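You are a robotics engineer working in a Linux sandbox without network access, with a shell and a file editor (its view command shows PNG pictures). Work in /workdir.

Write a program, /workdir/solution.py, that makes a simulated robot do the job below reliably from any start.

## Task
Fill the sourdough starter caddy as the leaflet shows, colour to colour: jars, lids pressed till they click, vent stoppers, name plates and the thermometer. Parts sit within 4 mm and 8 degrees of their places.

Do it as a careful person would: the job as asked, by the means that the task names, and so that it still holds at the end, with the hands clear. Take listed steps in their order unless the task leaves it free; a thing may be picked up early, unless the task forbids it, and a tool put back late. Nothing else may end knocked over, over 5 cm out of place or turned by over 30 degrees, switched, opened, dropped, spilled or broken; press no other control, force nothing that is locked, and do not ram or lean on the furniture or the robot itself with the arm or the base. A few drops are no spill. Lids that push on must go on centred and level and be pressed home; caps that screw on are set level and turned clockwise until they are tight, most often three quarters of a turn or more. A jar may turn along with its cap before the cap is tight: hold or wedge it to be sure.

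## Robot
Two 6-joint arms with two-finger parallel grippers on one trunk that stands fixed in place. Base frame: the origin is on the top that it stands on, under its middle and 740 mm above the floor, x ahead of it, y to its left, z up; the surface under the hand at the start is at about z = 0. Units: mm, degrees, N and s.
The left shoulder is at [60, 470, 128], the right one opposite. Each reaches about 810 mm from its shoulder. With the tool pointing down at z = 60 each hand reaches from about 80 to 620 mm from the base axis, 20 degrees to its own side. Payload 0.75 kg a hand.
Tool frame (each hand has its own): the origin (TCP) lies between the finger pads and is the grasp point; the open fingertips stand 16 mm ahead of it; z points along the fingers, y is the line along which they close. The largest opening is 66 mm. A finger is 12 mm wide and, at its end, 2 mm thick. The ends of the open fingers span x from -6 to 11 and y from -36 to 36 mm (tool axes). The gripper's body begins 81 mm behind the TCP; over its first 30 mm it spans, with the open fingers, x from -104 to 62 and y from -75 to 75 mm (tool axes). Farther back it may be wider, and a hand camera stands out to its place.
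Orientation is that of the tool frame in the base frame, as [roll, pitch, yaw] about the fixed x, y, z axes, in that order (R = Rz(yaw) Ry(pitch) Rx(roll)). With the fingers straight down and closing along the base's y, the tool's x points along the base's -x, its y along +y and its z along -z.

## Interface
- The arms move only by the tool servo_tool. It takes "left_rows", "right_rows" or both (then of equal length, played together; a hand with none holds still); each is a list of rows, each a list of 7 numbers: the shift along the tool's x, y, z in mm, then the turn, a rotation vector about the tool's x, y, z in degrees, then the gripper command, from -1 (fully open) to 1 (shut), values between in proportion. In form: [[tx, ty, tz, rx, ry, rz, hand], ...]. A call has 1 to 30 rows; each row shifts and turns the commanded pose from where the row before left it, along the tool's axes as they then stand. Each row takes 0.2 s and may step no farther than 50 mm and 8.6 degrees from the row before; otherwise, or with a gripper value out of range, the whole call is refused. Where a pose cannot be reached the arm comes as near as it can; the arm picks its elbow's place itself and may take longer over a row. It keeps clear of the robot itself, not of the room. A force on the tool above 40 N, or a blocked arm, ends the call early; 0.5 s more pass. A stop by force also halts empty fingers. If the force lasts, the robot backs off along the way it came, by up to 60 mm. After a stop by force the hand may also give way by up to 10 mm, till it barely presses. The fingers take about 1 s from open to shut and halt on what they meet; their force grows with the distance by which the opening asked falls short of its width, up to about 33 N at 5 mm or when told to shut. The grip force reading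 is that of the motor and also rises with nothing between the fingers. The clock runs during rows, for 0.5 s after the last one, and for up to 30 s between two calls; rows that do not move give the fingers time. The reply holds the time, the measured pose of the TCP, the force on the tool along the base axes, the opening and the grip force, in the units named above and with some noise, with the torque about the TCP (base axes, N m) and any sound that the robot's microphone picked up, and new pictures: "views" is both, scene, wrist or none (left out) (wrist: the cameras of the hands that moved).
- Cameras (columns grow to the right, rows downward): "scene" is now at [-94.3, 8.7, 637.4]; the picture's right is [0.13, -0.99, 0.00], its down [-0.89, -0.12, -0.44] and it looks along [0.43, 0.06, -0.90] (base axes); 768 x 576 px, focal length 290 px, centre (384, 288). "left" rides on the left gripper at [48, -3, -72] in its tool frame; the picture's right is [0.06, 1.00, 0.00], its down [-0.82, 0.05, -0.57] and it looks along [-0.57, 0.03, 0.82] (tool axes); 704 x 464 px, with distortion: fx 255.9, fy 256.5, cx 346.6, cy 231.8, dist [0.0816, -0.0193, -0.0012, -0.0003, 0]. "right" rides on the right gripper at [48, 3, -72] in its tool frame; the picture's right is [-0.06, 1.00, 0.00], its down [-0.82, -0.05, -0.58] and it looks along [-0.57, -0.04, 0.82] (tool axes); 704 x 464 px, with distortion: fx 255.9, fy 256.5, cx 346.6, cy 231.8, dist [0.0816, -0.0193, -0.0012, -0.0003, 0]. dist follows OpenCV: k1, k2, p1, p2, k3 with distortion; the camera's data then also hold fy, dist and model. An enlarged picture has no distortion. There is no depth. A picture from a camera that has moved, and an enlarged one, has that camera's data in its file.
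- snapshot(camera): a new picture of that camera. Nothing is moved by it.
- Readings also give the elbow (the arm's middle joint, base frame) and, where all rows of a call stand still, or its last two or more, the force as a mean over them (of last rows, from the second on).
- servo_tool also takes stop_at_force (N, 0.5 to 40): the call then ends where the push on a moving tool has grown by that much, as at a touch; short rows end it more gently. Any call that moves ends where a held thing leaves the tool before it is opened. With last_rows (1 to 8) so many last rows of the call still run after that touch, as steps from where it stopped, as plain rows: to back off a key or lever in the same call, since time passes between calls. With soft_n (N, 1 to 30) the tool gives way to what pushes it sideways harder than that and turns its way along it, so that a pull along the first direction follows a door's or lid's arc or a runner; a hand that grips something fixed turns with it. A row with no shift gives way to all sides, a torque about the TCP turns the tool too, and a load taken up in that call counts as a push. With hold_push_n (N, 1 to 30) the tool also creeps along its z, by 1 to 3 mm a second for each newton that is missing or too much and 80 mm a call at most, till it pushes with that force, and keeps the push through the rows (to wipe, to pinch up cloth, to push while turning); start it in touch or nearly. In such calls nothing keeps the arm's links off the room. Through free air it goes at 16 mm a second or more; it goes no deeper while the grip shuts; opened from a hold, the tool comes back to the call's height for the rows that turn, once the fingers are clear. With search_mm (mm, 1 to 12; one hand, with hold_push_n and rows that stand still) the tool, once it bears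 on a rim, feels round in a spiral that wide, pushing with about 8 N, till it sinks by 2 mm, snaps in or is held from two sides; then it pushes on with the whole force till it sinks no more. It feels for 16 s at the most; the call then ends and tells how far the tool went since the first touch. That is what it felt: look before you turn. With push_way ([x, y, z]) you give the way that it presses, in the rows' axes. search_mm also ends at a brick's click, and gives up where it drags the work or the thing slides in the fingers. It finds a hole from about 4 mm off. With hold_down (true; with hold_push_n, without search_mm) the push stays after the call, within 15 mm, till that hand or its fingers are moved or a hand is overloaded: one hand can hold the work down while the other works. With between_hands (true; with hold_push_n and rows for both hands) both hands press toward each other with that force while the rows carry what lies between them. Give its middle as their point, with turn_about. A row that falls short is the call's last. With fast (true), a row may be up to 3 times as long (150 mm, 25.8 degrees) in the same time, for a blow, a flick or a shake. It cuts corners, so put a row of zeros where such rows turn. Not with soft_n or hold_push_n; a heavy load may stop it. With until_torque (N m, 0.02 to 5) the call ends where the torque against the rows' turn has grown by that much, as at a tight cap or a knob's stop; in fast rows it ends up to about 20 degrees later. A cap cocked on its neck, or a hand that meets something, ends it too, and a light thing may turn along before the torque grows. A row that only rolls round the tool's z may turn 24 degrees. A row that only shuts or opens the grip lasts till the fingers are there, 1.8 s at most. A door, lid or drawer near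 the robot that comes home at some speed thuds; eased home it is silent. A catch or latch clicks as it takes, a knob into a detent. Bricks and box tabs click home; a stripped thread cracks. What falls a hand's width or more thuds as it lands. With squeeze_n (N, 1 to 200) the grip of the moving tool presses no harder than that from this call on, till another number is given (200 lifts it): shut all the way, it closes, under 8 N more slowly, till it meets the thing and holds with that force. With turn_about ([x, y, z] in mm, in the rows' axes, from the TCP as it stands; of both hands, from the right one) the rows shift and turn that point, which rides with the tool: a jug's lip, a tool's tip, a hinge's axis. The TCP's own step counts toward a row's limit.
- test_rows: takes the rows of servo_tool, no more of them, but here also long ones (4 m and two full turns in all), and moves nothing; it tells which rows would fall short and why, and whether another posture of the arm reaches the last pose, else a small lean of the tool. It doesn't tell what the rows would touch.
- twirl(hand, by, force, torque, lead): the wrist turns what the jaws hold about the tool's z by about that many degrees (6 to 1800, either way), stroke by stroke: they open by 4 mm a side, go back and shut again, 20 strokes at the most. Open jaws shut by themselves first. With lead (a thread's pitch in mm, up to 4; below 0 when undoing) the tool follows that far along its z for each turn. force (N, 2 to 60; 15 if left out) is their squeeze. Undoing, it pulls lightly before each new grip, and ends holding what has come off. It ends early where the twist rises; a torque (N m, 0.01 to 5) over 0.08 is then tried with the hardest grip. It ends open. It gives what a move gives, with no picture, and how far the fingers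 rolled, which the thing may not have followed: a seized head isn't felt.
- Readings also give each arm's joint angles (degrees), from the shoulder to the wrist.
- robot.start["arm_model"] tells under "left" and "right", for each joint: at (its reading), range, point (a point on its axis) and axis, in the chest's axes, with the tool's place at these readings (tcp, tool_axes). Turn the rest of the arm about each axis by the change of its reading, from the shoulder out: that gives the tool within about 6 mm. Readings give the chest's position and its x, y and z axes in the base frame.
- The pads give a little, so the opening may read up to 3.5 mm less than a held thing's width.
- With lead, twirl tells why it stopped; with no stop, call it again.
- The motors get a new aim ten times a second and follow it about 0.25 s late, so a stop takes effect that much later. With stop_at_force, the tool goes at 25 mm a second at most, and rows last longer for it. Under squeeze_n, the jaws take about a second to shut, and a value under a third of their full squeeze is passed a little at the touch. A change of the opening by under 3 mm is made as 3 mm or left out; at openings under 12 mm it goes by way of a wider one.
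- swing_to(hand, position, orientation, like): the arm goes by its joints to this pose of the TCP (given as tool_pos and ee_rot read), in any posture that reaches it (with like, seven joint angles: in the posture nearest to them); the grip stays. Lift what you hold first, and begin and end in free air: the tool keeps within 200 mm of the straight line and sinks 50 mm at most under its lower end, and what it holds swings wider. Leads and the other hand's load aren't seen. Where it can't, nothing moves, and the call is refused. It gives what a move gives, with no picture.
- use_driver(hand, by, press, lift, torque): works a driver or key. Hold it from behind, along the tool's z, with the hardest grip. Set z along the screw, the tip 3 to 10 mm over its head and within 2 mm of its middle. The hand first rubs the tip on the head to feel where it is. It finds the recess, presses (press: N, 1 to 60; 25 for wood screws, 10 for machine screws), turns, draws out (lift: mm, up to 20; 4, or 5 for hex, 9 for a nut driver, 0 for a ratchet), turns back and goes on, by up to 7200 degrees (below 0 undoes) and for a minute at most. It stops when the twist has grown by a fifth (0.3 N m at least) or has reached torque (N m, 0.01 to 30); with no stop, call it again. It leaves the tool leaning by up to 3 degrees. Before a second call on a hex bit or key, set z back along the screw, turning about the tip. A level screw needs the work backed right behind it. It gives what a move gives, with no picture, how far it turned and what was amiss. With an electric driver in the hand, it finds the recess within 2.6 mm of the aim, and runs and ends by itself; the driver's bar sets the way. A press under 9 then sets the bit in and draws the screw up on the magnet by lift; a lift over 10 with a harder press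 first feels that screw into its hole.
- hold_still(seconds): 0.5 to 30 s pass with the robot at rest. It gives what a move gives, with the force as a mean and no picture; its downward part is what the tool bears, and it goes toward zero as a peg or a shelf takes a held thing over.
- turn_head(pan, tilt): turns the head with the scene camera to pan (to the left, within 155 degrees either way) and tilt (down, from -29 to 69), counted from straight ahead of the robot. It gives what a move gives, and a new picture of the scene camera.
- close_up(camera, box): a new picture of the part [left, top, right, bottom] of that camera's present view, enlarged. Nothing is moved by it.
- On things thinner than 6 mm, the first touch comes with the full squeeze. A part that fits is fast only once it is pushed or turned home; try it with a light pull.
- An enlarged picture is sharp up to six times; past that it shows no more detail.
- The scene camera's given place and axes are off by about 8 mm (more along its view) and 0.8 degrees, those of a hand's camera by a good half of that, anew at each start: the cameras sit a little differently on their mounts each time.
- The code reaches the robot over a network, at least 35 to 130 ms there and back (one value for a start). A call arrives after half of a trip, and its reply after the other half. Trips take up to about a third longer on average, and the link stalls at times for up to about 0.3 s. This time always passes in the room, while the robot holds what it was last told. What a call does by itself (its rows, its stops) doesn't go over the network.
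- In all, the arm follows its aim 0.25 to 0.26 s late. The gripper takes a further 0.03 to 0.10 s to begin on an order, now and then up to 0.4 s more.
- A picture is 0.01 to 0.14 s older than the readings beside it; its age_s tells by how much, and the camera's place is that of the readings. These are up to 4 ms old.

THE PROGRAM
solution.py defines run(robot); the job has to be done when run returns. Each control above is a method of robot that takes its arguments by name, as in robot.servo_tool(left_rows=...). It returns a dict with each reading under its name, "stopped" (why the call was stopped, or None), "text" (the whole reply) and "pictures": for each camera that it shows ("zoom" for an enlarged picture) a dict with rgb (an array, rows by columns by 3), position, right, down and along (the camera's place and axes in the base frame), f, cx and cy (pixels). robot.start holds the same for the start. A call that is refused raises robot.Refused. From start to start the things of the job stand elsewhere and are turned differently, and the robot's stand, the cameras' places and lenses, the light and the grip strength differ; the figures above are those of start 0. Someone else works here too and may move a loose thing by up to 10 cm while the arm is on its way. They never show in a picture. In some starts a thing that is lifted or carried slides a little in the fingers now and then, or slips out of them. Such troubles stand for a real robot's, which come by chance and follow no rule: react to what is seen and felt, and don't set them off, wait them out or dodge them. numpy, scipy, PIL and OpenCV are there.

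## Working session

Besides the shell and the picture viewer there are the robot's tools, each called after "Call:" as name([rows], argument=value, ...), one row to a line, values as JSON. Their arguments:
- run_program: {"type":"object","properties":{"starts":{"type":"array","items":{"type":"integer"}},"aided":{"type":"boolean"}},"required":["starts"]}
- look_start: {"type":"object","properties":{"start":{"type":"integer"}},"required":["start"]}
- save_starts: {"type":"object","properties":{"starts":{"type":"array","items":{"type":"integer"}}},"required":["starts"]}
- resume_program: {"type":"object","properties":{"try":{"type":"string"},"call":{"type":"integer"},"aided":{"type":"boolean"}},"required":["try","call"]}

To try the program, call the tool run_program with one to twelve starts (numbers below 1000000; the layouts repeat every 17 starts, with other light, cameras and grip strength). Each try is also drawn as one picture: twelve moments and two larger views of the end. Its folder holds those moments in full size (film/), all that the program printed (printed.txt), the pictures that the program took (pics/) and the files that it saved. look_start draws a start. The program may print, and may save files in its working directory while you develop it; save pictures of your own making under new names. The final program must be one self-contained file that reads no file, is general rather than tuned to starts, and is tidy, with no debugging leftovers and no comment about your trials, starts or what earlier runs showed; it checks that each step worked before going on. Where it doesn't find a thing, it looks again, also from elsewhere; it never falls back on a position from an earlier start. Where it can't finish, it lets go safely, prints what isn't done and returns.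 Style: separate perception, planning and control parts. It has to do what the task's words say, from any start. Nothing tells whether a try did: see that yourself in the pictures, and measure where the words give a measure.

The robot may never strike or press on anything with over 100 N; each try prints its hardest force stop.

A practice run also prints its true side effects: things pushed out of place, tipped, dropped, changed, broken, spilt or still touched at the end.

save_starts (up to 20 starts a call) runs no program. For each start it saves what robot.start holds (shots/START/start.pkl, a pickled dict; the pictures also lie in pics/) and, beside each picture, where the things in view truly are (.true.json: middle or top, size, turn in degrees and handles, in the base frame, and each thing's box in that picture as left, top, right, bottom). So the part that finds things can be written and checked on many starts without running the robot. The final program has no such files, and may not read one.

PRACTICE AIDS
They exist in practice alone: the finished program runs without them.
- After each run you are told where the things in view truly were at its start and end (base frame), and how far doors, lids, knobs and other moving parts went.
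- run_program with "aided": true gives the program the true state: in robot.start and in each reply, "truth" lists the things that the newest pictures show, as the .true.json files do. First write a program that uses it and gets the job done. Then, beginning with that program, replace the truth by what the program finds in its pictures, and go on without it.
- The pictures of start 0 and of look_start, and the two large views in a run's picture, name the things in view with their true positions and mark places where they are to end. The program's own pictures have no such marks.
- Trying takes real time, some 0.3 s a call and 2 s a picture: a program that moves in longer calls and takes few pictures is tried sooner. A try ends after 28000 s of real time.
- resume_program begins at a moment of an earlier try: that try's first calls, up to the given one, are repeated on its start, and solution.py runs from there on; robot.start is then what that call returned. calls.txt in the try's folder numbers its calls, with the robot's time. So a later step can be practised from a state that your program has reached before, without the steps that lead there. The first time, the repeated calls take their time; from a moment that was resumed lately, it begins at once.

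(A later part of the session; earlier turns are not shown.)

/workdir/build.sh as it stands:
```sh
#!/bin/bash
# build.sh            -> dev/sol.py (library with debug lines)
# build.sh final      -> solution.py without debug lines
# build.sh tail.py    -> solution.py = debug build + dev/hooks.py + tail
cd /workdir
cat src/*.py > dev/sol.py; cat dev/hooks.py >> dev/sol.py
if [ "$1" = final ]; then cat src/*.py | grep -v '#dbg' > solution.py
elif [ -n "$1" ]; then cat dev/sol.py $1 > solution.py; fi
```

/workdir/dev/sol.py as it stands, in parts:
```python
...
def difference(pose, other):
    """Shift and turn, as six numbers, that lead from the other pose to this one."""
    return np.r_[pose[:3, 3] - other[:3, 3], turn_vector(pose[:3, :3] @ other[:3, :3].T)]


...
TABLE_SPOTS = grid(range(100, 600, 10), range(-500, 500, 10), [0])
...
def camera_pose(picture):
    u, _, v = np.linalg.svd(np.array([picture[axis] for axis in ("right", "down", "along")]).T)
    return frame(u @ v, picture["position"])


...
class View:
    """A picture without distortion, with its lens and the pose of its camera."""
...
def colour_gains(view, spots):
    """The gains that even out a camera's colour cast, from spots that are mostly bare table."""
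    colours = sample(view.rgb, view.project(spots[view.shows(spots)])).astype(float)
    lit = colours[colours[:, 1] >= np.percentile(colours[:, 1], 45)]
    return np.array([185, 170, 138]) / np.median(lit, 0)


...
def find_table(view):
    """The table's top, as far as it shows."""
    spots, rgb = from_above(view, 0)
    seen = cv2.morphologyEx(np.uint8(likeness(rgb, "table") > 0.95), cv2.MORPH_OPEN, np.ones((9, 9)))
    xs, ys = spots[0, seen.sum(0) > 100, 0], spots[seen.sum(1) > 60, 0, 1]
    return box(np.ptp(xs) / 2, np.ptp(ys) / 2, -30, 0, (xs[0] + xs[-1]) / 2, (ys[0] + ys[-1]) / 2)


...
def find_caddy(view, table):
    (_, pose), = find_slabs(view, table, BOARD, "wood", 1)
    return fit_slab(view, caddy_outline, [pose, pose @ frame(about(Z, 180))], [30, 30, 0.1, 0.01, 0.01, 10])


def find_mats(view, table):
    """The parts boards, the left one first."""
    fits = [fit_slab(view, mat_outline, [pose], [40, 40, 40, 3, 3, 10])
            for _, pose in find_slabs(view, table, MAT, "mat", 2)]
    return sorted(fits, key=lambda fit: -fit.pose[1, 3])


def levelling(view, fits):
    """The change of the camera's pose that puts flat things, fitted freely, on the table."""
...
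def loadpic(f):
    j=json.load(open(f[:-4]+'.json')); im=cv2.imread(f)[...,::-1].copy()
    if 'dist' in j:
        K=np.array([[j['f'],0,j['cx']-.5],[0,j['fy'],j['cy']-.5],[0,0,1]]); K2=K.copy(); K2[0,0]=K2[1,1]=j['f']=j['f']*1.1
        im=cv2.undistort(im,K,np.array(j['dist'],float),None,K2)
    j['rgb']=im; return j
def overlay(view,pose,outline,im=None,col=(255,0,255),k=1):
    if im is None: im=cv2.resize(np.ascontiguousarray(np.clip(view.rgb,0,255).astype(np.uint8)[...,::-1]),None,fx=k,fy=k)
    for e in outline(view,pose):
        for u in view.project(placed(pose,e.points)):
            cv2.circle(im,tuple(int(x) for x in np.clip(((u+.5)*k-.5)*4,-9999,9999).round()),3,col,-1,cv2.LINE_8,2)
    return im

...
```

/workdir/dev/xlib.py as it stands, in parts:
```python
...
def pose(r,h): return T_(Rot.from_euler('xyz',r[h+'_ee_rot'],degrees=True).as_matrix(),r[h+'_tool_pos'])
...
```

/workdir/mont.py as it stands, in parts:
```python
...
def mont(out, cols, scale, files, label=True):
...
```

```bash
cd /workdir; cat dev/data.py; cat src/20_vision.py
```

```text
import sol
from sol import *
sys.path.insert(0,'/workdir'); from mont import mont
RUNS=sorted(glob.glob('/workdir/runs/00[78]_*'),key=lambda r:int(r.split('start')[1])%17)
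def mosaic(n):
    P=[loadpic(RUNS[n]+'/pics/%03d_zoom.png'%i) for i in range(4,10)]
    rgb=np.vstack([np.hstack([p['rgb'] for p in P[k:k+3]]) for k in (0,3)]); p=P[0]
    big=cv2.resize(loadpic(RUNS[n]+'/pics/003_scene.png')['rgb'],None,fx=3,fy=3,interpolation=cv2.INTER_CUBIC); t=int(864-p['cy']); big[t:t+1152]=rgb[:1728-t]
    v=View(big,p['f'],np.array([1152,864])-.5,camera_pose(p))
    c=sample(v.rgb,v.project(grid(range(100,600,10),range(-500,500,10),[0]))).astype(float); c=c[c[:,1]>np.percentile(c[:,1],45)]
    v.rgb=cv2.transform(big,np.diag([185,170,138]/np.median(c,0)))
    return v
def truth(n):
    t=json.load(open('/workdir/shots/%d/pics/000_scene.true.json'%n)); return t['things']
def bgr(rgb): return np.ascontiguousarray(np.clip(rgb,0,255).astype(np.uint8)[...,::-1])
# ======================================================================================
# Perception: pictures, colours and outlines
# ======================================================================================

def camera_pose(picture):
    u, _, v = np.linalg.svd(np.array([picture[axis] for axis in ("right", "down", "along")]).T)
    return frame(u @ v, picture["position"])


def sample(image, pixels, outside=0):
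    """An image's values at pixel positions, which may lie between its pixels."""
    flat = pixels.reshape(len(pixels), -1, 2).astype(np.float32)
    values = cv2.remap(image, flat, None, cv2.INTER_LINEAR, borderValue=outside)
    return values.reshape(pixels.shape[:-1] + image.shape[2:])


def paint(image, pixels, value, rim=0):
    """Fills the convex hull of some pixels, and a rim round it."""
    hull = cv2.convexHull(np.round(np.clip(pixels, -2e4, 2e4) * 8).astype(np.int32))
    cv2.fillConvexPoly(image, hull, value, cv2.LINE_8, 3)
    if rim:
        cv2.polylines(image, [hull], True, value, 2 * rim + 1, cv2.LINE_8, 3)


@dataclass
class View:
    """A picture without distortion, with its lens and the pose of its camera."""
    rgb: np.ndarray
    focal: float
    centre: np.ndarray
    pose: np.ndarray
    blinds: list = field(default_factory=list)      # corners of the robot's pieces in the way
    joints: np.ndarray = None                       # of the arm that carries the camera
    opening: float = FULL_OPENING

    def depth(self, points):
        return (points - self.pose[:3, 3]) @ self.pose[:3, 2]

    def project(self, points):
        local = (points - self.pose[:3, 3]) @ self.pose[:3, :3]
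        return self.focal * local[..., :2] / np.maximum(local[..., 2:], 5) + self.centre

    def rays(self, pixels):
        flat = (np.asarray(pixels, float) - self.centre) / self.focal
        return flat @ self.pose[:3, :2].T + self.pose[:3, 2]

    def at_height(self, pixels, height):
        rays = self.rays(pixels)
        return self.pose[:3, 3] + rays * (height - self.pose[2, 3]) / np.minimum(rays[..., 2:], -1e-3)

    def shows(self, points, margin=0):
        pixels, size = self.project(points), np.array(self.rgb.shape[1::-1])
        return ((pixels >= margin) & (pixels < size - margin)).all(-1) & (self.depth(points) > 20)

    def scale(self, point):
        """Pixels to the mm."""
        return self.focal / max(self.depth(point), 20)

    def around(self, point, radius):
        """The piece of the view that shows the surroundings of a point."""
        size = np.array(self.rgb.shape[1::-1])
        middle, half = self.project(point).clip(0, size), 1.3 * radius * self.scale(point)
        (left, top), (right, bottom) = np.clip([middle - half, middle + half], 0, size).astype(int)
        return replace(self, rgb=self.rgb[top:bottom, left:right].copy(), centre=self.centre - (left, top))

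    def shrunk(self, factor):
        rgb = cv2.resize(self.rgb, None, fx=1 / factor, fy=1 / factor, interpolation=cv2.INTER_AREA)
        return replace(self, rgb=rgb, focal=self.focal / factor, centre=(self.centre + 0.5) / factor - 0.5)

    def cover(self, solids=()):
        """For each pixel, the depth beyond which the robot or one of the solids hides things."""
        cover = np.full(self.rgb.shape[:2], 1e4, np.float32)
        hulls = self.blinds + [solid.corners(16) for solid in solids]
        for corners in sorted(hulls, key=lambda corners: -self.depth(corners).mean()):
            if self.depth(corners).max() > 20:
                paint(cover, self.project(corners), float(self.depth(corners).mean()), rim=2)
        return cover


def colour_gains(view, spots):
    """The gains that even out a camera's colour cast, from spots that are mostly bare table."""
    colours = sample(view.rgb, view.project(spots[view.shows(spots)])).astype(float)
    lit = colours[colours[:, 1] >= np.percentile(colours[:, 1], 45)]
    return np.array([185, 170, 138]) / np.median(lit, 0)


def ramp(value, start, end):
    """Goes from 0 at the start to 1 at the end, and stays there."""
    return np.clip((value - start) / (end - start), 0, 1)


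def likeness(rgb, cue):
    """How much each pixel looks like a colour or a material; a full step is 1."""
    red, green, blue = np.moveaxis(np.log(rgb.astype(np.float32) + 8), -1, 0)
    if cue == "red":
        return ramp(red - green, 0.55, 0.85) * ramp(green - blue, 0.6, 0.4)
    if cue == "yellow":
        return ramp(green - blue, 0.45, 0.85) * ramp(red - green, -0.15, 0)
    if cue == "green":
        return ramp(green - red, 0.15, 0.45) * ramp(green - blue, 0, 0.15)
    if cue == "blue":
        return ramp(blue - red, 0.35, 0.75) * ramp(blue - green, 0.05, 0.2)
    if cue == "shaded blue":
        return ramp(blue - red, 0.1, 0.75) * ramp(blue - green, 0.05, 0.2)
    if cue == "wood":
        return (ramp(red - green, 0.14, 0.3) * ramp(red - green, 0.8, 0.65)
                * ramp(green - blue, 0.7, 0.5) * ramp(green, 5.0, 4.8))
    if cue == "mat":
        return (ramp(blue - red, -0.1, 0.05) * ramp(blue - red, 0.55, 0.4)
                * ramp(green, 5.2, 5.05) * ramp(green, 3.9, 4.15) * ramp(green - blue, 0.15, 0.05))
    if cue == "table":
        return ramp(green - blue, 0.1, 0.16) * ramp(green - blue, 0.42, 0.34) * ramp(green, 4.3, 4.5)
    if cue == "white":
        return 3 * np.minimum(red, blue)
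    if cue == "neutral":
        return -7 * (np.abs(red - green) + np.abs(green - blue))
    if cue == "grey":
        return ramp(red - blue, 0.24, 0.16) * ramp(red - blue, -0.07, -0.01) * ramp(green, 4.1, 4.4)
    if cue == "light":
        return 2 * np.maximum(np.maximum(red, green), blue)
    if cue == "steel":
        return 1.5 * (green + blue)
    if cue == "dark":
        return -2 * np.minimum(np.maximum(red, blue), 4.7)
    raise ValueError(cue)


def likenesses(rgb, cues):
    return [likeness(rgb, cue) for cue in cues.split(" or ")]


@dataclass
class Edges:
    """Points on a thing's edges (its own frame) and the picture's normals toward the cue.

    Without a cue, as for glass and steel, the first edge met from outside is meant.
    """
    points: np.ndarray
    normals: np.ndarray
    cue: str = None
    weight: float = 1.0

    def only(self, chosen):
        return replace(self, points=self.points[chosen], normals=self.normals[chosen])


def line(start, end, inward, count):
    start, end = np.asarray(start, float), np.asarray(end, float)
    points = start + (end - start) * (np.arange(count)[:, None] + 0.5) / count
    return np.stack(np.broadcast_arrays(points, unit(end - start), inward), 1)


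def circle(centre, radius, inside, count):
    out = spokes(count)
    return np.stack([centre + radius * out, np.cross(Z, out), -out if inside else out], 1)


def drawn_edges(view, pose, curves, cue, weight=1.0):
    """Edges along lines and circles: rows of (point, tangent, way to the cue's side)."""
    points, tangents, inward = np.moveaxis(np.concatenate(curves), 1, 0)
    pixels, ahead, aside = (view.project(placed(pose, points + 0.1 * step))
                            for step in (0, tangents, inward))
    normals = unit((ahead - pixels)[:, ::-1] * [1, -1])
    return Edges(points, normals * np.sign(((aside - pixels) * normals).sum(1))[:, None], cue, weight)


def silhouette(view, pose, solids, cue, weight=1.0, count=130):
    """Edges along the outline of a group of convex solids."""
    loops = []
    for solid in solids:
        corners = solid.corners()
        pixels = view.project(placed(pose, corners))
        order = cv2.convexHull(pixels.astype(np.float32), returnPoints=False)[:, 0]
        sides = pixels[np.roll(order, -1)] - pixels[order]
        loops.append((corners[order], pixels[order], length(sides), unit(sides[:, ::-1] * [-1, 1])))
    spacing = max(sum(loop[2].sum() for loop in loops) / count, 1.5)
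    points, normals = [], []
    for own, (corners, _, sizes, inward) in enumerate(loops):
        ends = np.r_[0, np.cumsum(sizes)]
        part, side = np.modf(np.interp(np.arange(spacing / 2, ends[-1], spacing), ends, range(len(ends))))
        side = side.astype(int) % len(corners)
        spots = corners[side] + part[:, None] * (np.roll(corners, -1, 0)[side] - corners[side])
        beyond = view.project(placed(pose, spots)) - 0.7 * inward[side]
        free = np.ones(len(spots), bool)
        for other, (_, pixels, _, walls) in enumerate(loops):
            if other != own:
                free &= (((beyond[:, None] - pixels) * walls).sum(-1) < 0).any(1)
        points.append(spots[free])
        normals.append(inward[side][free])
    return Edges(np.concatenate(points), np.concatenate(normals), cue, weight)


def match_edges(view, cover, pose, edges, span):
    """Seeks each edge within span pixels; gives where it lies, whether found, whether in sight."""
    points = placed(pose, edges.points)
    pixels = view.project(points)
    steps = np.arange(-2 * np.ceil(span) - 5, 2 * np.ceil(span) + 6) / 2
    probes = pixels[:, None] + steps[:, None] * edges.normals[:, None]
    clear = sample(cover, probes) > view.depth(points)[:, None]
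    clear &= ((probes > 1) & (probes < np.array(view.rgb.shape[1::-1]) - 2)).all(-1)
    rgb = sample(view.rgb, probes).astype(np.float32)
    contrast = length(rgb[:, 6:-2] - rgb[:, 2:-6])
    merit = contrast / (contrast + 30) * (contrast > 7) * (clear[:, 8:] & clear[:, :-8])
    if edges.cue:
        alike = np.array(likenesses(rgb, edges.cue))
        merit *= np.clip((alike[..., 8:] - alike[..., :-8]).max(0), 0, 1)
    else:
        merit[:, 5:] *= 1 - 0.8 * ramp(np.maximum.accumulate(contrast * clear[:, :-8], 1)[:, :-5], 9, 22)
    peaks = (contrast[:, 1:-1] >= contrast[:, :-2]) & (contrast[:, 1:-1] > contrast[:, 2:])
    merit = merit[:, 1:-1] * peaks * np.exp(-0.5 * (steps[5:-5] / span) ** 2)
    best, rows = merit.argmax(1), np.arange(len(points))
    before, peak, after = (contrast[rows, best + k] for k in range(3))
    offset = steps[5 + best] + 0.25 * (before - after) / np.minimum(before + after - 2 * peak, -1e-3)
    middle = len(steps) // 2
    in_sight = clear[:, middle - 4] & clear[:, middle + 4] & (view.depth(points) > 25)
    found = in_sight & (merit.max(1) > 0.06)
    return pixels + (offset * found)[:, None] * edges.normals, found, in_sight


def seek(view, outline, poses, offsets, blur, solids=()):
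    """Gives each pose the offset at which its outline is seen best; the best poses come first."""
    cover, maps, ranked = view.cover(solids), {}, []
    for pose in poses:
        score, total = 0, 1e-6
        for edges in outline(view, pose):
            if edges.cue not in maps:
                layers = likenesses(view.rgb, edges.cue) if edges.cue else cv2.split(view.rgb / np.float32(40))
                maps[edges.cue] = [cv2.GaussianBlur(layer, (0, 0), blur) for layer in layers]
            stride = len(edges.points) // 40 + 1
            points, normals = placed(pose, edges.points[::stride]) + offsets[:, None], edges.normals[::stride]
            if len(normals):
                pixels = view.project(points)
                steps = [sample(layer, pixels + 1.3 * blur * normals) - sample(layer, pixels - 1.3 * blur * normals)
                         for layer in maps[edges.cue]]
                steps = np.max(steps if edges.cue else np.abs(steps), 0).clip(0, 0.7)
                hidden = (sample(cover, pixels) < view.depth(points)) | ~view.shows(points, 2 * blur + 1)
                score = score + stride * edges.weight * np.where(hidden, 0.15, steps).sum(1)
                total += stride * edges.weight * len(normals)
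        ranked.append((np.max(score) / total, shift(offsets[np.argmax(score)]) @ pose))
    return [pose for _, pose in sorted(ranked, key=lambda entry: -entry[0])]


@dataclass
class Fit:
    pose: np.ndarray
    support: float          # share of the edges in sight that the pictures bear out
    in_sight: float         # how many edges are in sight
    covariance: np.ndarray = None

    @property
    def count(self):
        return self.support * self.in_sight

    @property
    def refuted(self):
        return self.support < 0.5 and self.in_sight > 15


def fit_pose(views, outline, pose, spread, spans, solids=(), axes=np.eye(3), expected=None):
    """Moves a thing till its outline lies on the pictures' edges.

    spread holds the doubt of the expected pose (shift and turn along the axes), spans the
    search widths in pixels from round to round, solids whatever may hide the thing.
    """
    expected = pose if expected is None else expected
    covers = [view.cover(solids) for view in views]
    prior = np.kron(np.eye(2), axes.T) / np.asarray(spread, float)[:, None]
    prior = prior.T @ prior
    for span in spans:
        scale = max(span / 3, 0.7)
        matches = [(view, edges, *match_edges(view, cover, pose, edges, span))
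                   for view, cover in zip(views, covers)
                   for edges in outline(view, pose) if len(edges.points)]
        for _ in range(4):
            information, pull = prior.copy(), prior @ difference(expected, pose)
            borne_out, in_sight = 0, 1e-6
            for view, edges, targets, found, visible in matches:
                points = placed(pose, edges.points)
                pixels = view.project(points)
                misses = ((targets - pixels) * edges.normals).sum(1)
                slopes = ((view.project(points[:, None] + 0.01 * np.eye(3)) - pixels[:, None])
                          * edges.normals[:, None]).sum(-1) / 0.01
                slopes = np.c_[slopes, np.radians(np.cross(points - pose[:3, 3], slopes))]
                weights = edges.weight * found / (1 + (misses / (1.5 * scale)) ** 2) ** 2 / scale ** 2 / 3
                information += slopes.T @ (slopes * weights[:, None])
                pull += slopes.T @ (weights * misses)
                borne_out += edges.weight * (found & (np.abs(misses) < 2 * scale)).sum()
                in_sight += edges.weight * visible.sum()
            pose = nudged(pose, np.linalg.solve(information, pull))
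    return Fit(pose, borne_out / in_sight, in_sight, np.linalg.inv(information))


def finger_outline(view, pose):
    curves = []
    for ends, inward, count in (([(-0.2, -0.1, 16), (7.7, -0.1, 16)], Y, 12),
                                ([(-1.2, -0.1, 16), (-25.2, 6.65, -50)], X + Y, 24),
                                ([(8.7, 2, 16), (20, 26.25, -40)], -X, 24)):
        for points, mirror in zip(on_fingers(ends, view.opening), (1, -1)):
            curves.append(line(*points, inward * [1, mirror, 1], count))
    return [drawn_edges(view, pose, curves, "dark")]


def steel_curves():
    """The upper edges of the caddy's rings, slots and tube."""
    curves = [circle(TUBE_MOUTH, TUBE_OUTER, True, 12)]
    for x in PLACE_X:
        curves += [circle([x, RING_Y, RING_TOP], RING_OUTER, True, 32),
                   circle([x, RING_Y, RING_TOP - 2], RING_INNER, False, 32)]
        slot = np.array([x, SLOT_Y, SLOT_TOP])
        for way, (half, inward) in itertools.product((1, -1), ((SLOT_INNER, 1), (SLOT_OUTER, -1))):
            side, end = slot + way * half[1] * Y, slot + way * half[0] * X
            curves += [line(side - 25 * X, side + 25 * X, way * inward * Y, 6),
                       line(end - (half[1] - 1) * Y, end + (half[1] - 1) * Y, way * inward * X, 2)]
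    return curves


def slab_curves(slab, eye, count):
    """The upper edges of a box whose side faces are turned away from the eye, and the others."""
    far, near = [], []
    for out, half, along in ((X, slab.a, slab.b * Y), (-X, slab.a, slab.b * Y),
                             (Y, slab.b, slab.a * X), (-Y, slab.b, slab.a * X)):
        facing = eye @ out > half
        middle = out * half + (slab.low if facing else slab.high) * Z
        (near if facing else far).append(line(middle - 0.96 * along, middle + 0.96 * along, -out, count))
    return far, near


def slab_outline(view, pose, slab, cue, foot_weight):
    far, near = slab_curves(slab, placed(inverse(pose), view.pose[:3, 3]), 24)
    return [drawn_edges(view, pose, curves, cue, weight)
            for curves, weight in ((far, 1.0), (near, foot_weight)) if curves]


def caddy_outline(view, pose):
    return [drawn_edges(view, pose, steel_curves(), "steel")] + slab_outline(view, pose, BOARD, "wood", 0.1)


def tube_outline(view, pose):
    """The dark hole at the foot of the tube's funnel."""
    return [drawn_edges(view, pose, [circle(TUBE_MOUTH - 1.5 * Z, TUBE_INNER, True, 48)], "dark")]


def mat_outline(view, pose):
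    return slab_outline(view, pose, MAT, "neutral", 0.5)


def leaflet_outline(view, pose):
    left, up = LEAFLET.b * Y, 0.35 * LEAFLET.high * Z
    curves = [line(left, -left, Z, 40), line(left, left + up, -Y, 12), line(-left, up - left, Y, 12)]
    return [drawn_edges(view, pose, curves, "neutral")]


def jar_outline(view, pose, colour):
    eye = placed(inverse(pose), view.pose[:3, 3])
    curves, grazing = [], length(eye[:2]) - JAR_BAND.a < 0.25 * eye[2]
    for height, inward in ((JAR_BAND.high, -Z), (JAR_BAND.low, Z))[:1 if grazing else 2]:
        rim = circle(height * Z, JAR_BAND.a, True, 72)
        rim[:, 2] = inward
        curves.append(rim[spokes(72) @ eye > JAR_BAND.a + 0.03 * length(eye)])
    if length(eye[:2]) > 1.1 * JAR_BAND.a and not grazing:
        for way in (1, -1):
            out = about(Z, heading(eye) + way * np.degrees(np.arccos(JAR_BAND.a / length(eye[:2]))))[:, 0]
            curves.append(line(JAR_BAND.a * out + JAR_BAND.low * Z, JAR_BAND.a * out + JAR_BAND.high * Z, -out, 8))
    outline = [drawn_edges(view, pose, curves, colour), silhouette(view, pose, SHAPES["jar"], None, 0.5)]
    if eye[2] > 0.3 * length(eye):
        starter = circle(STARTER_LEVEL[colour] * Z, STARTER_RADIUS, True, 36)
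        outline.append(drawn_edges(view, pose, [starter], "light" if pose[2, 2] > 0.5 else None, 0.7))
    return outline


def mouth_outline(view, pose):
    """The clear glass of a jar, beyond the starter."""
    edges = silhouette(view, pose, SHAPES["jar"], None, count=260)
    return [edges.only(edges.points[:, 2] > 21)]


def lid_outline(view, pose, colour):
    from_above = placed(inverse(pose), view.pose[:3, 3])[2] > 0
    hole = circle(VENT.high * Z, VENT.a, False, 24) if from_above else circle(-9 * Z, LID_BORE, False, 36)
    return [silhouette(view, pose, SHAPES["lid"], colour), drawn_edges(view, pose, [hole], "light", 0.7)]


def stopper_outline(view, pose, _):
    plug_in_shade = pose[2, 2] > 0.7
    return [silhouette(view, pose, SHAPES["stopper"][2 if plug_in_shade else 0:], "white or neutral")]


def held_stopper_outline(view, pose, _):
    """From close by the rim of its top shows, which tells which way it leans."""
    cap = SHAPES["stopper"][-1]
    outline = [silhouette(view, pose, SHAPES["stopper"], cue, 0.5) for cue in ("white or neutral", None)]
    if placed(inverse(pose), view.pose[:3, 3])[2] > cap.high + 15:
        outline.append(drawn_edges(view, pose, [circle(cap.high * Z, cap.b, False, 40)], None))
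    return outline


def plate_outline(view, pose, colour):
    return [silhouette(view, pose, SHAPES["plate"], "shaded blue" if colour == "blue" else colour)]


def thermometer_outline(view, pose, _):
    edges = silhouette(view, pose, SHAPES["thermometer"], None, count=260)
    dial = edges.points[:, 2] > DIAL.low - 0.1
    outline = [edges.only(dial), replace(edges.only(~dial), weight=0.5)]
    face_shows = angle_between(view.pose[:3, 3] - placed(pose, DIAL.high * Z), pose[:3, 2]) < 70
    if face_shows and view.scale(pose[:3, 3]) > 2.5:
        outline.append(drawn_edges(view, pose, [circle(DIAL_HUB.high * Z, DIAL_HUB.a, False, 20)], "light"))
    return outline


def part_outline(part, sunk=False, held=False):
    """The outline function of a part; of a sunk one, the lower end is hidden in its holder."""
    whole = {"jar": jar_outline, "lid": lid_outline, "stopper": held_stopper_outline if held else stopper_outline,
             "plate": plate_outline, "thermometer": thermometer_outline}[part.kind]
    lowest = SUNK_UP_TO[part.kind] if sunk else -np.inf

    def outline(view, pose):
        groups = [edges.only(edges.points[:, 2] > lowest) for edges in whole(view, pose, part.colour)]
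        return [edges for edges in groups if len(edges.points)]

    return outline
```

```bash
cd /workdir; cat src/60_control.py
```

```text
# ======================================================================================
# Control: the link to the robot, its head and its arms
# ======================================================================================

class Trouble(Exception):
    """A step did not go as planned."""


class Link:
    """Passes calls to the robot and keeps its newest readings."""

    def __init__(self, robot):
        self.robot = robot
        self.readings = robot.start
        self.clicks = 0

    def call(self, name, **arguments):
        try:
            reply = getattr(self.robot, name)(**arguments)
        except self.robot.Refused as refusal:
            raise Trouble(f"{name} was refused: {refusal}") from None
        if "left_tool_pos" in reply:
            self.readings = reply
        self.clicks += any(sound in str(reply.get("heard")) for sound in ("click", "snap"))
        if reply.get("heard"): dbg('  HEARD', reply["heard"])  #dbg
        return reply

    def close_up(self, camera, box):
        return self.call("close_up", camera=camera, box=[int(edge) for edge in box])["pictures"]["zoom"]


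class Head:
    """The scene camera; its view is pieced together from enlarged pictures."""

    def __init__(self, link):
        self.link = link
        self.mount = np.eye(4)      # the camera's true pose in the frame of its reported one

    def look(self, pan=0):
        whole = self.link.call("turn_head", pan=pan, tilt=60)["pictures"]["scene"]
        rows, columns = np.array(whole["rgb"].shape[:2]) // 3
        tiles = [[self.link.close_up("scene", np.array([i, j, i + 1, j + 1]) * [columns, rows, columns, rows])
                  for i in range(3)] for j in range(3)]
        first = tiles[0][0]
        view = View(np.vstack([np.hstack([tile["rgb"] for tile in row]) for row in tiles]), first["f"],
                    np.array([first["cx"], first["cy"]]) - 0.5, camera_pose(first) @ self.mount)
        view.rgb = cv2.transform(view.rgb, np.diag(colour_gains(view, TABLE_SPOTS)))
        return view


class Arm:
    """Moves one arm through joint angles, allowing for its sag and for the play from friction."""

    PLAY = np.array([0.16, 0.3, 0.05, 0.15, 0.16, 0.2])
    PLAY_PER_LEVER = np.array([0, 0.1, 0.09, 0.1, 0.18, 0])
    SAG_PER_LEVER = np.array([0, 0.16, 0.08, 0.25, 0.12, 0])
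    JERK = np.array([0.04, 0.1, 0.1, 0.14, 0.1, 0.1])
    STIFFNESS = np.array([3.0, 4.3, 6.2, 1.1, 3.0, 0.27])       # N m a degree

    def __init__(self, link, side):
        self.link, self.side = link, side
        picture = link.call("snapshot", camera=side)["pictures"][side]
        self.lens = View(picture["rgb"], picture["f"], np.array([picture["cx"], picture["cy"]]), camera_pose(picture))
        self.model = ArmModel(side, inverse(forward(side, self.joints)[0]) @ self.lens.pose)
        self.aim = self.joints              # the joint angles that the motors were last sent to
        self.lean = np.zeros(6)             # the way in which each joint was last driven
        self.bias = np.zeros(6)             # what the model of sag and play leaves unexplained
        self.grip = 1 - 2 * min(self.opening, FULL_OPENING) / FULL_OPENING
        self.gains = np.ones(3)             # even out the camera's colour cast

    def reading(self, name):
        return self.link.readings[f"{self.side}_{name}"]

    @property
    def opening(self):
        return self.reading("width")

    @property
    def lift_force(self):
        return self.reading("contact_force")[2]

    @property
    def joints(self):
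        """The joint readings, made finer with the reading of the tool's position."""
        joints = np.delete(self.reading("joint angles"), 2) * JOINT_SIGNS[self.side]
        slopes = jacobian(self.side, joints)
        miss = self.reading("tool_pos") - forward(self.side, joints)[0][:3, 3]
        return joints + slopes.T @ np.linalg.solve(slopes @ slopes.T + np.eye(3), miss)

    @property
    def tool(self):
        return self.model.tool(self.joints)

    def lead(self, joints):
        """How far the aim must be ahead of the joints to keep them going as they lean."""
        lever = -jacobian(self.side, joints, (0, 0, -110))[2]
        return self.lean * (self.PLAY + self.PLAY_PER_LEVER * np.abs(lever)) - self.SAG_PER_LEVER * lever

    def send(self, aims, **options):
        """Plays rows that lead through the aims, splitting those that are too long."""
        path = [self.aim]
        for aim in aims:
            step = difference(*forward(self.side, [aim, path[-1]])[0])
            path.extend(np.linspace(path[-1], aim, int(max(length(step[:3]) / 45, length(step[3:]) / 7.5)) + 2)[1:])
        poses = forward(self.side, path)[0]
        steps = inverse(poses[:-1]) @ poses[1:]
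        rows = np.c_[steps[:, :3, 3], turn_vector(steps[:, :3, :3]), np.full(len(steps), self.grip)]
        for first in range(0, len(rows), 30):
            reply = self.link.call("servo_tool", **{f"{self.side}_rows": rows[first:first + 30].tolist()}, **options)
            self.aim = path[min(first + 30, len(rows))]
            if reply["stopped"] or "out of reach" in reply["text"]:
                self.aim, self.bias = self.joints, np.zeros(6)
                raise Trouble(reply["stopped"] or "the arm fell short")

    def swing(self, joints):
        """Goes by the robot's own way to some joint angles, which also makes the aim known."""
        pose = forward(self.side, joints)[0]
        self.link.call("swing_to", hand=self.side, position=pose[:3, 3].tolist(),
                       orientation=Rotation.from_matrix(pose[:3, :3]).as_euler("xyz", degrees=True).tolist(),
                       like=np.insert(joints * JOINT_SIGNS[self.side], 2, 0).tolist())
        self.aim, self.lean, self.bias = joints, np.zeros(6), np.zeros(6)

    def drive(self, goals, free=True, slack=0.05):
        """Takes the joints through some angles, a row each; in free air it learns from the miss."""
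        aims, reached, driven = [], self.joints, np.zeros(6, bool)
        for goal in goals:
            moves = np.abs(goal - reached) > slack
            self.lean = np.where(moves, np.sign(goal - reached), self.lean)
            reached, driven = np.where(moves, goal, reached), driven | moves
            aims.append(np.where(driven, reached + self.bias + self.lead(reached), self.aim))
        self.send(aims)
        if free:
            self.bias = np.where(driven, self.aim - self.joints - self.lead(self.joints), self.bias).clip(-1, 1)

    def follow(self, waypoints, pace=25.0, free=True):
        """Drives through joint waypoints at up to so many mm a row, easing in and out."""
        path = np.vstack([self.joints, waypoints])
        path = np.vstack([path[:1]] + [np.linspace(a, b, 13)[1:] for a, b in zip(path, path[1:])])
        poses = forward(self.side, path)[0]
        steps = inverse(poses[:-1]) @ poses[1:]
        effort = np.max([length(steps[:, :3, 3]) / pace, length(turn_vector(steps[:, :3, :3])) / 7,
                         np.abs(np.diff(path, axis=0)).max(1) / 12], 0)
        effort = np.r_[0, np.cumsum(effort + 1e-6)]
        rows = np.arange(int(effort[-1] + min(effort[-1], 2.5)) + 1)
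        progress = np.cumsum(np.minimum(np.minimum(rows + 1, rows[::-1] + 0.6), 3))
        progress = progress / progress[-1] * effort[-1]
        self.drive(np.array([np.interp(progress, effort, angles) for angles in path.T]).T, free)

    def move(self, pose, pace=12.0, free=True):
        """Takes the tool to a nearby pose along a straight line."""
        start = self.tool
        shares = np.linspace(0, 1, 5)[1:, None]
        self.follow(self.model.joints(nudged(start, shares * difference(pose, start))), pace, free)

    def nudge(self, slopes, miss):
        """Makes up a miss with as few joints as will do, since each moves in jerks."""
        best = (np.inf, None)
        for count in (1, 2, 3):
            for chosen in map(list, itertools.combinations(range(5), count)):
                part = slopes[:, chosen]
                step = np.linalg.solve(part.T @ part + 0.2 * np.eye(count), part.T @ miss)
                jerk = np.where(np.sign(step) == self.lean[chosen], 1, 1.5) * self.JERK[chosen]
                cost = length(part @ step - miss) ** 2 + ((part * jerk) ** 2).sum() + 0.2 * step @ step
                best = min(best, (cost, np.eye(6)[:, chosen] @ step), key=lambda option: option[0])
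        self.drive([self.joints + best[1]], slack=1e-3)

    def settle(self, pose, point, sideways, upward, tries=10, slant=Z):
        """Brings a point of the tool to where the pose has it, along and across an upward slant."""
        measure = np.linalg.inv(np.c_[X, Y, slant])
        weights = np.diag([1, 1, min(1, 1.5 * sideways / upward)])
        log = []  #dbg
        for attempt in range(tries):
            miss = measure @ (placed(pose, point) - placed(self.tool, point))
            log.append(str(miss))  #dbg
            if self.lift_force > 14:
                self.push(self.joints, point, 0)
                log.append('BEARS')  #dbg
                break
            askew = length(difference(pose, self.tool)[3:]) > 1.8
            if length(miss[:2]) < sideways * (1 + attempt / 10) and abs(miss[2]) < upward and not askew:
                break
            if askew or length(miss[:2]) > 4 or abs(miss[2]) > 10:
                self.move(pose, pace=6)
            else:
                miss[2] *= abs(miss[2]) > 0.8 * upward
                self.nudge(weights @ measure @ self.model.slopes(self.joints, point), weights @ miss)
        dbg('  settle', len(log) - 1, ' '.join(log), difference(self.tool, pose)[3:])  #dbg

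    def height_over(self, pose, point):
        return (placed(self.tool, point) - placed(pose, point))[2]

    def thread(self, pose, point):
        """Lets a point of the tool sink through its place in the pose, by the shoulder alone."""
        joints = self.model.joints(pose)
        slopes = self.model.slopes(joints, point)
        rise = np.eye(6)[1] / slopes[2, 1]
        self.settle(self.model.tool(joints + 6 * rise), point, 0.5, 2.5, slant=slopes @ rise)
        height = self.height_over(pose, point)
        self.drive([self.joints - share * (height + 3) * rise for share in (0.4, 0.7, 1)], free=False)
        dbg('  poised', np.linalg.inv(np.c_[X, Y, slopes @ rise]) @ (placed(self.tool, point) - placed(pose, point)), self.lift_force)  #dbg

    def lower(self, pose, point, force, overshoot):
        """Lowers a point of the tool toward a pose, and a little beyond, till it bears on something."""
        before, height = np.inf, self.height_over(pose, point)
        log = []  #dbg
        while -overshoot < height < before - 2:
            self.move(shift((height - np.clip(height / 2, 4.5, 10)) * Z) @ pose, pace=5, free=False)
            log.append('%.1f/%.0fN' % (self.height_over(pose, point), self.lift_force))  #dbg
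            if self.height_over(pose, point) > height - 2:
                self.push(self.joints, point, force)
                log.append('p%.1f' % self.height_over(pose, point))  #dbg
            before, height = height, self.height_over(pose, point)
        dbg('  lower', *log, difference(self.tool, pose))  #dbg
        self.push(self.joints, point, 0)

    def push(self, joints, point, force):
        """Has a point of the tool push straight down; the shoulder drives, the other joints hold."""
        self.lean = np.eye(6)[1] * (force > 0)
        torques = -force * np.degrees(self.model.slopes(joints, point)[2]) / 1000
        self.send(np.linspace(self.aim, joints + self.lead(joints) + torques / self.STIFFNESS, 3)[1:])

    def press_till_click(self, point):
        """Presses harder and harder, from a touch, till something is heard or the force nears its limit."""
        joints, heard = self.joints, self.link.clicks
        log = []  #dbg
        for force in (13, 18, 23, 27, 30, 33, 35, 37):
            joints[1] = self.joints[1]
            self.push(joints, point, force)
            log.append('e%.0f:%s' % (force, self.reading("contact_force")))  #dbg
            if self.link.clicks > heard or length(np.array(self.reading("contact_force"))) > 35:
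                break
        dbg('  press', *log, self.link.clicks - heard)  #dbg
        self.push(self.joints, point, 0)

        self.grip = float(np.clip(1 - 2 * opening / FULL_OPENING, -1, 1))
        self.send([self.aim])

    def look(self, points=None):
        """A view from the hand's camera, enlarged so far that it still takes in the points."""
        size = np.array(self.lens.rgb.shape[1::-1])
        middle, share = size * [0.5, 0.4], 0.7
        if points is not None:
            pixels = replace(self.lens, pose=self.tool @ self.model.camera).project(points)
            middle = (pixels.min(0) + pixels.max(0)) / 2
            share = np.clip((np.ptp(pixels, axis=0) / size).max(), 0.3, 0.9)
        half = share * size / 2
        middle = middle.clip(half, size - half)
        picture = self.link.close_up(self.side, np.r_[middle - half, middle + half])
        tool, opening = self.tool, min(self.opening, FULL_OPENING)
        return View(cv2.transform(picture["rgb"], np.diag(self.gains)), picture["f"],
                    np.array([picture["cx"], picture["cy"]]) - 0.5, tool @ self.model.camera,
                    [placed(tool, hull) for hull in finger_hulls(opening)], self.joints, opening)
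```

```bash
cd /workdir/dev; ../build.sh; cat > m1.py <<'E'
from data import *
def headviews(run):
    """All the head's mosaics of a run."""
    fs=sorted(glob.glob(run+'/pics/*_scene.png'),key=lambda f:int(os.path.basename(f).split('_')[0]))
    for f in fs[1:]:
        n=int(os.path.basename(f).split('_')[0])
        try: P=[loadpic(run+'/pics/%03d_zoom.png'%i) for i in range(n+1,n+10)]
        except Exception: continue
        p=P[0]; v=View(np.vstack([np.hstack([q['rgb'] for q in P[k:k+3]]) for k in (0,3,6)]),p['f'],np.array([p['cx'],p['cy']])-.5,camera_pose(p))
        g=colour_gains(v,TABLE_SPOTS); v.rgb=cv2.transform(v.rgb,np.diag(g)); yield n,v,g
if __name__=='__main__':
    run=sys.argv[1]; ims=[]
    for k,(n,v,g) in enumerate(headviews(run)):
        if k>=int(sys.argv[2]): break
        t=find_table(v); ms=find_mats(v,t); L=levelling(v,ms)
        im=None
        for m in ms: im=overlay(v,m.pose,mat_outline,im)
        v.pose=L@v.pose; t2=find_table(v); c=find_caddy(v,t2); im=overlay(v,c.pose,caddy_outline,im)
        print(n,np.round(g,2).tolist(),'table',t.pose[:2,3],t.a,t.b,'mats',[(round(m.support,2),difference(m.pose,np.eye(4))) for m in ms],'L',difference(L@v.pose,v.pose),'caddy %.2f'%c.support,difference(c.pose,np.eye(4)))
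        ims.append(cv2.resize(im[400:1300,300:1900],None,fx=.5,fy=.5,interpolation=cv2.INTER_AREA))
    mont('../v/a.png',2,1,ims)
E
python3 m1.py ../runs/029_start192 6
```

```text
5 [0.83, 0.83, 0.85] table [588. 132.] 224.0 648.0 mats [(np.float64(0.31), array([481.8, 436.9,  22.5,   1.5,  -1.6, -87.7])), (np.float64(0.08), array([ 449.7, -199.4,  -33.5,   -0.4,   -0.5,   53.5]))] L [ 0.2  0.6 13.1 -2.6  0.9 -0. ] caddy 0.16 [664.3  90.2  -0.1  -0.    0.   86. ]
43 [0.83, 0.83, 0.85] table [590. 132.] 222.0 648.0 mats [(np.float64(0.25), array([481.5, 435.9,  21.7,   2.3,  -1.2, -87.9])), (np.float64(0.14), array([ 450.8, -209.6,  -40.1,    0.1,    0.1,   49.9]))] L [ 0.1  1.2 18.1 -3.8  0.4 -0. ] caddy 0.18 [645.2  52.4  -0.    0.    0.  111.5]
74 [0.83, 0.83, 0.85] table [588. 132.] 224.0 648.0 mats [(np.float64(0.29), array([481.5, 436.1,  23.9,   0.4,  -0.9, -86.6])), (np.float64(0.15), array([ 457.2, -194.6,  -43.1,   -0.3,    1. ,   65. ]))] L [ 0.1  1.4 25.2 -3.1  0.2 -0. ] caddy 0.20 [671.6  57.2   0.1   0.    0.   95.7]
104 [0.83, 0.83, 0.85] table [586. 132.] 226.0 648.0 mats [(np.float64(0.3), array([490. , 464.8, -10.6,   0.3,   1.1, -85.5])), (np.float64(0.14), array([ 450.9, -203.6,  -32.2,    0.5,   -0.2,   61.8]))] L [-0.1  0.4 19.7 -1.2 -0.4 -0. ] caddy 0.18 [713.1  90.1   0.   -0.   -0.  -83. ]
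116 [0.83, 0.83, 0.85] table [588. 134.] 224.0 646.0 mats [(np.float64(0.3), array([465. , 431.8,  28.7,  -1. ,  -0.4, -85.5])), (np.float64(0.12), array([ 442.7, -204. ,  -25.9,    1.6,   -0. ,   51.4]))] L [-0.   0.5 11.2 -2.3 -0.2  0. ] caddy 0.17 [650.5  65.9   0.1   0.    0.  101.1]
153 [0.83, 0.83, 0.85] table [590. 134.] 222.0 646.0 mats [(np.float64(0.29), array([491.7, 467.6, -12.1,   0.3,   0.2, -86. ])), (np.float64(0.12), array([ 441.3, -203.3,  -19.3,    2.2,    1.3,   52.8]))] L [-0.1  0.2 11.2 -0.8 -0.8 -0. ] caddy 0.18 [675.8  90.3  -0.    0.    0.   97.7]
```

View /workdir/v/a.png

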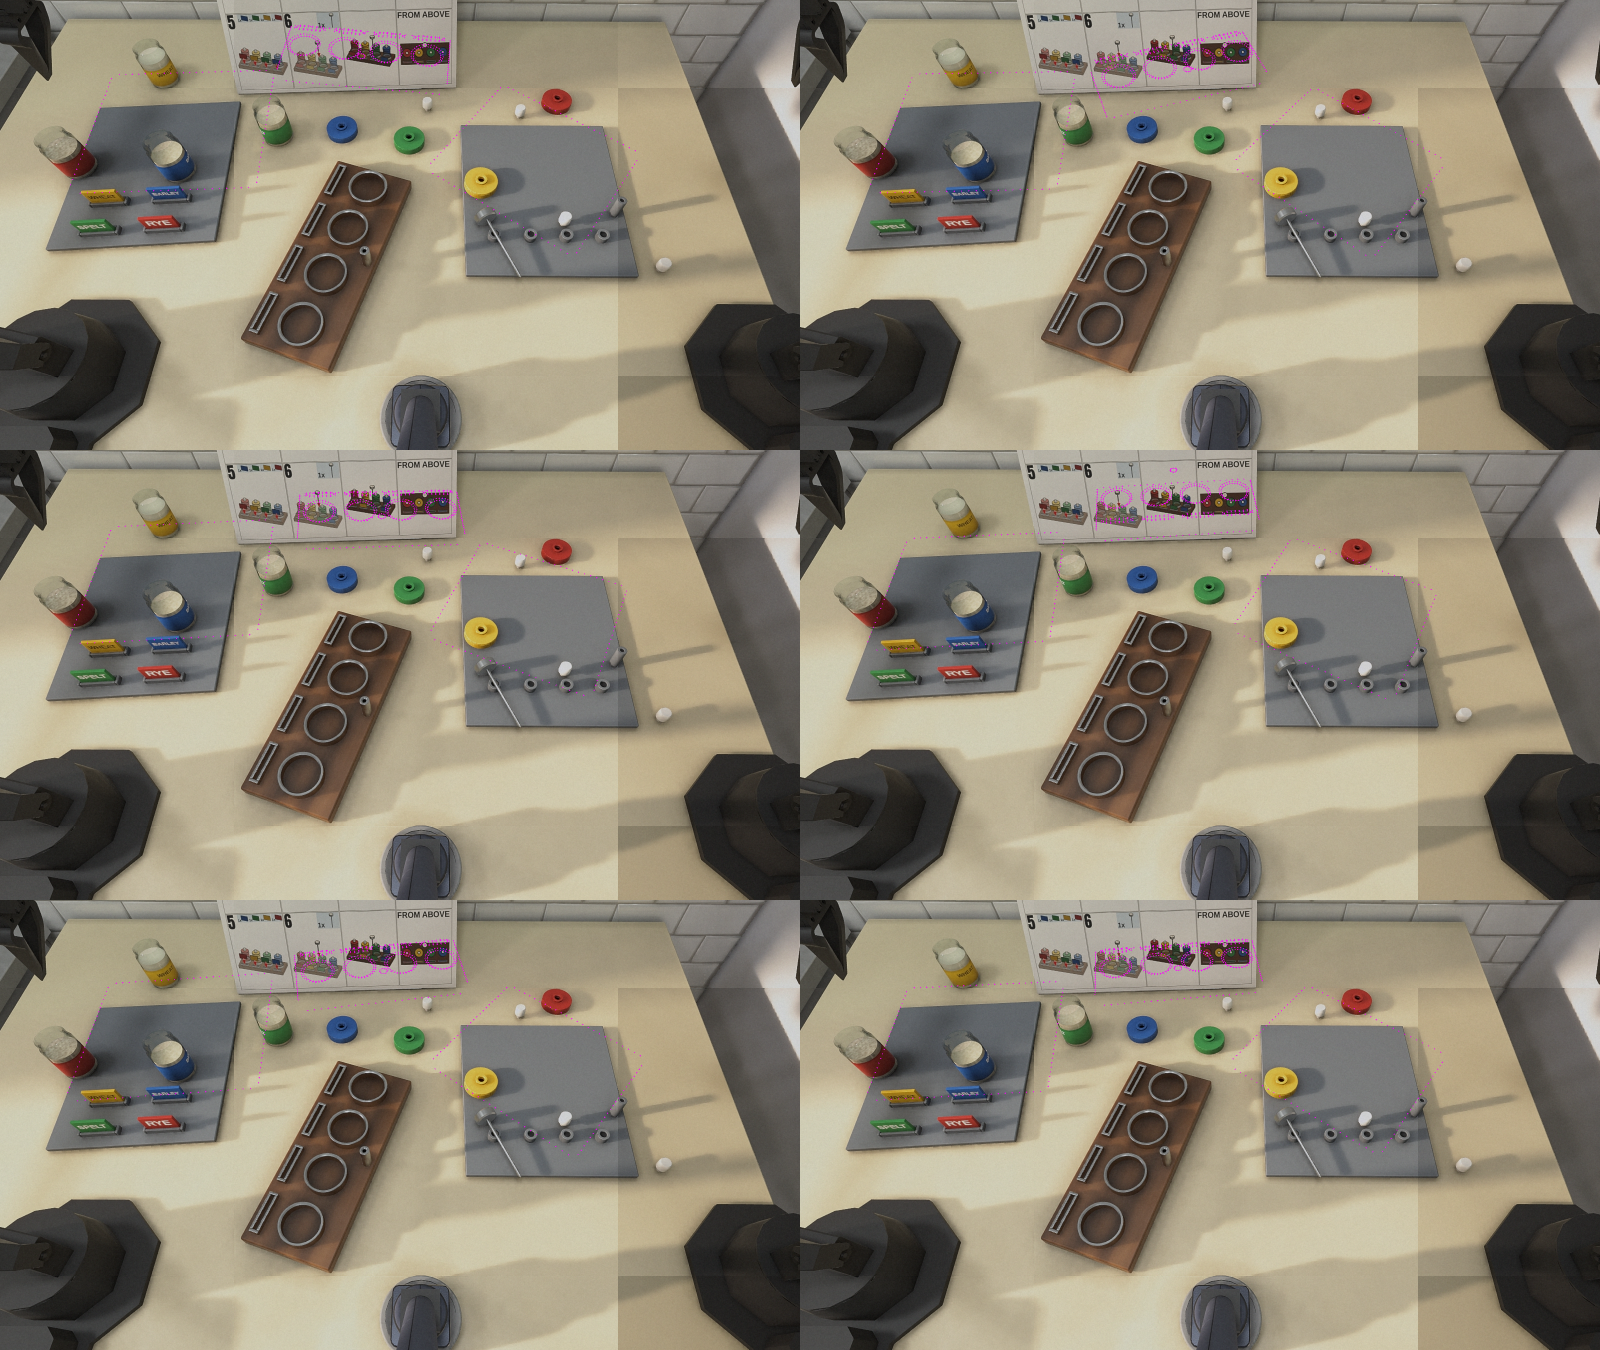

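```bash
cd /workdir/dev; cat > m2.py <<'E'
from m1 import *
# cache the first head view of each start
os.makedirs('hv',exist_ok=True); seen=set()
for run in sorted(glob.glob('../runs/0[12]*_start*')):
    s=int(run.split('start')[1])
    if s in seen or os.path.exists('hv/%d.pkl'%s): continue
    for n,v,g in headviews(run):
        if n>8: break
        seen.add(s); v.rgb=cv2.imencode('.png',v.rgb,[cv2.IMWRITE_PNG_COMPRESSION,1])[1]; pickle.dump((v.__dict__,g),open('hv/%d.pkl'%s,'wb')); break
print(len(glob.glob('hv/*.pkl')))
E
df -h /workdir | tail -1; python3 m2.py 2>&1 | tail -3; du -sh hv
cat > m3.py <<'E'
from data import *
def hv(s):
    d,g=pickle.load(open('hv/%d.pkl'%s,'rb')); v=View(**d); v.rgb=cv2.imdecode(v.rgb,1); return v,g
STARTS=sorted((int(os.path.basename(f)[:-4]) for f in glob.glob('hv/*.pkl')),key=lambda s:(s%17,s))
if __name__=='__main__':
    o={}
    for s in STARTS:
        v,g=hv(s); t=find_table(v); x,y=t.pose[:2,3]
        o.setdefault(s%17,[]).append('%d:[%.0f %.0f|%.0f %.0f]'%(s,x-t.a,x+t.a,y-t.b,y+t.b))
    for k in o: print(k,*o[k])
E
python3 m3.py
```

```text
/dev/vda        252G   14G   68G  18% /
33
163M	hv
0 170:[-88 816|-524 780]
1 171:[-76 800|-620 656]
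2 155:[-80 820|-616 688] 189:[-88 812|-600 692]
3 173:[-104 772|-516 764]
4 174:[-76 832|-740 568]
5 158:[156 804|-520 776] 192:[364 812|-516 780]
6 159:[-80 796|-712 552] 193:[-72 792|-692 580]
7 194:[-84 816|-792 516] 800112:[-80 816|-756 536] 820104:[-92 820|-764 552]
8 178:[-144 768|-732 604]
9 162:[-140 776|-572 756] 196:[-136 776|-560 764] 810110:[-132 776|-568 744]
10 163:[-92 788|-760 520] 197:[-84 796|-756 536]
11 181:[-92 812|-512 812]
12 165:[-72 824|-524 756] 199:[-84 824|-524 792] 800100:[-80 804|-524 776]
13 183:[-76 772|-728 504] 217:[-88 808|-748 552] 800101:[-64 852|-808 504]
14 167:[-88 808|-624 668] 201:[-72 800|-608 656] 820111:[-84 808|-612 672]
15 185:[-136 768|-668 636] 820112:[-128 744|-684 588]
16 186:[-88 788|-600 676] 220:[-84 816|-616 692]
```

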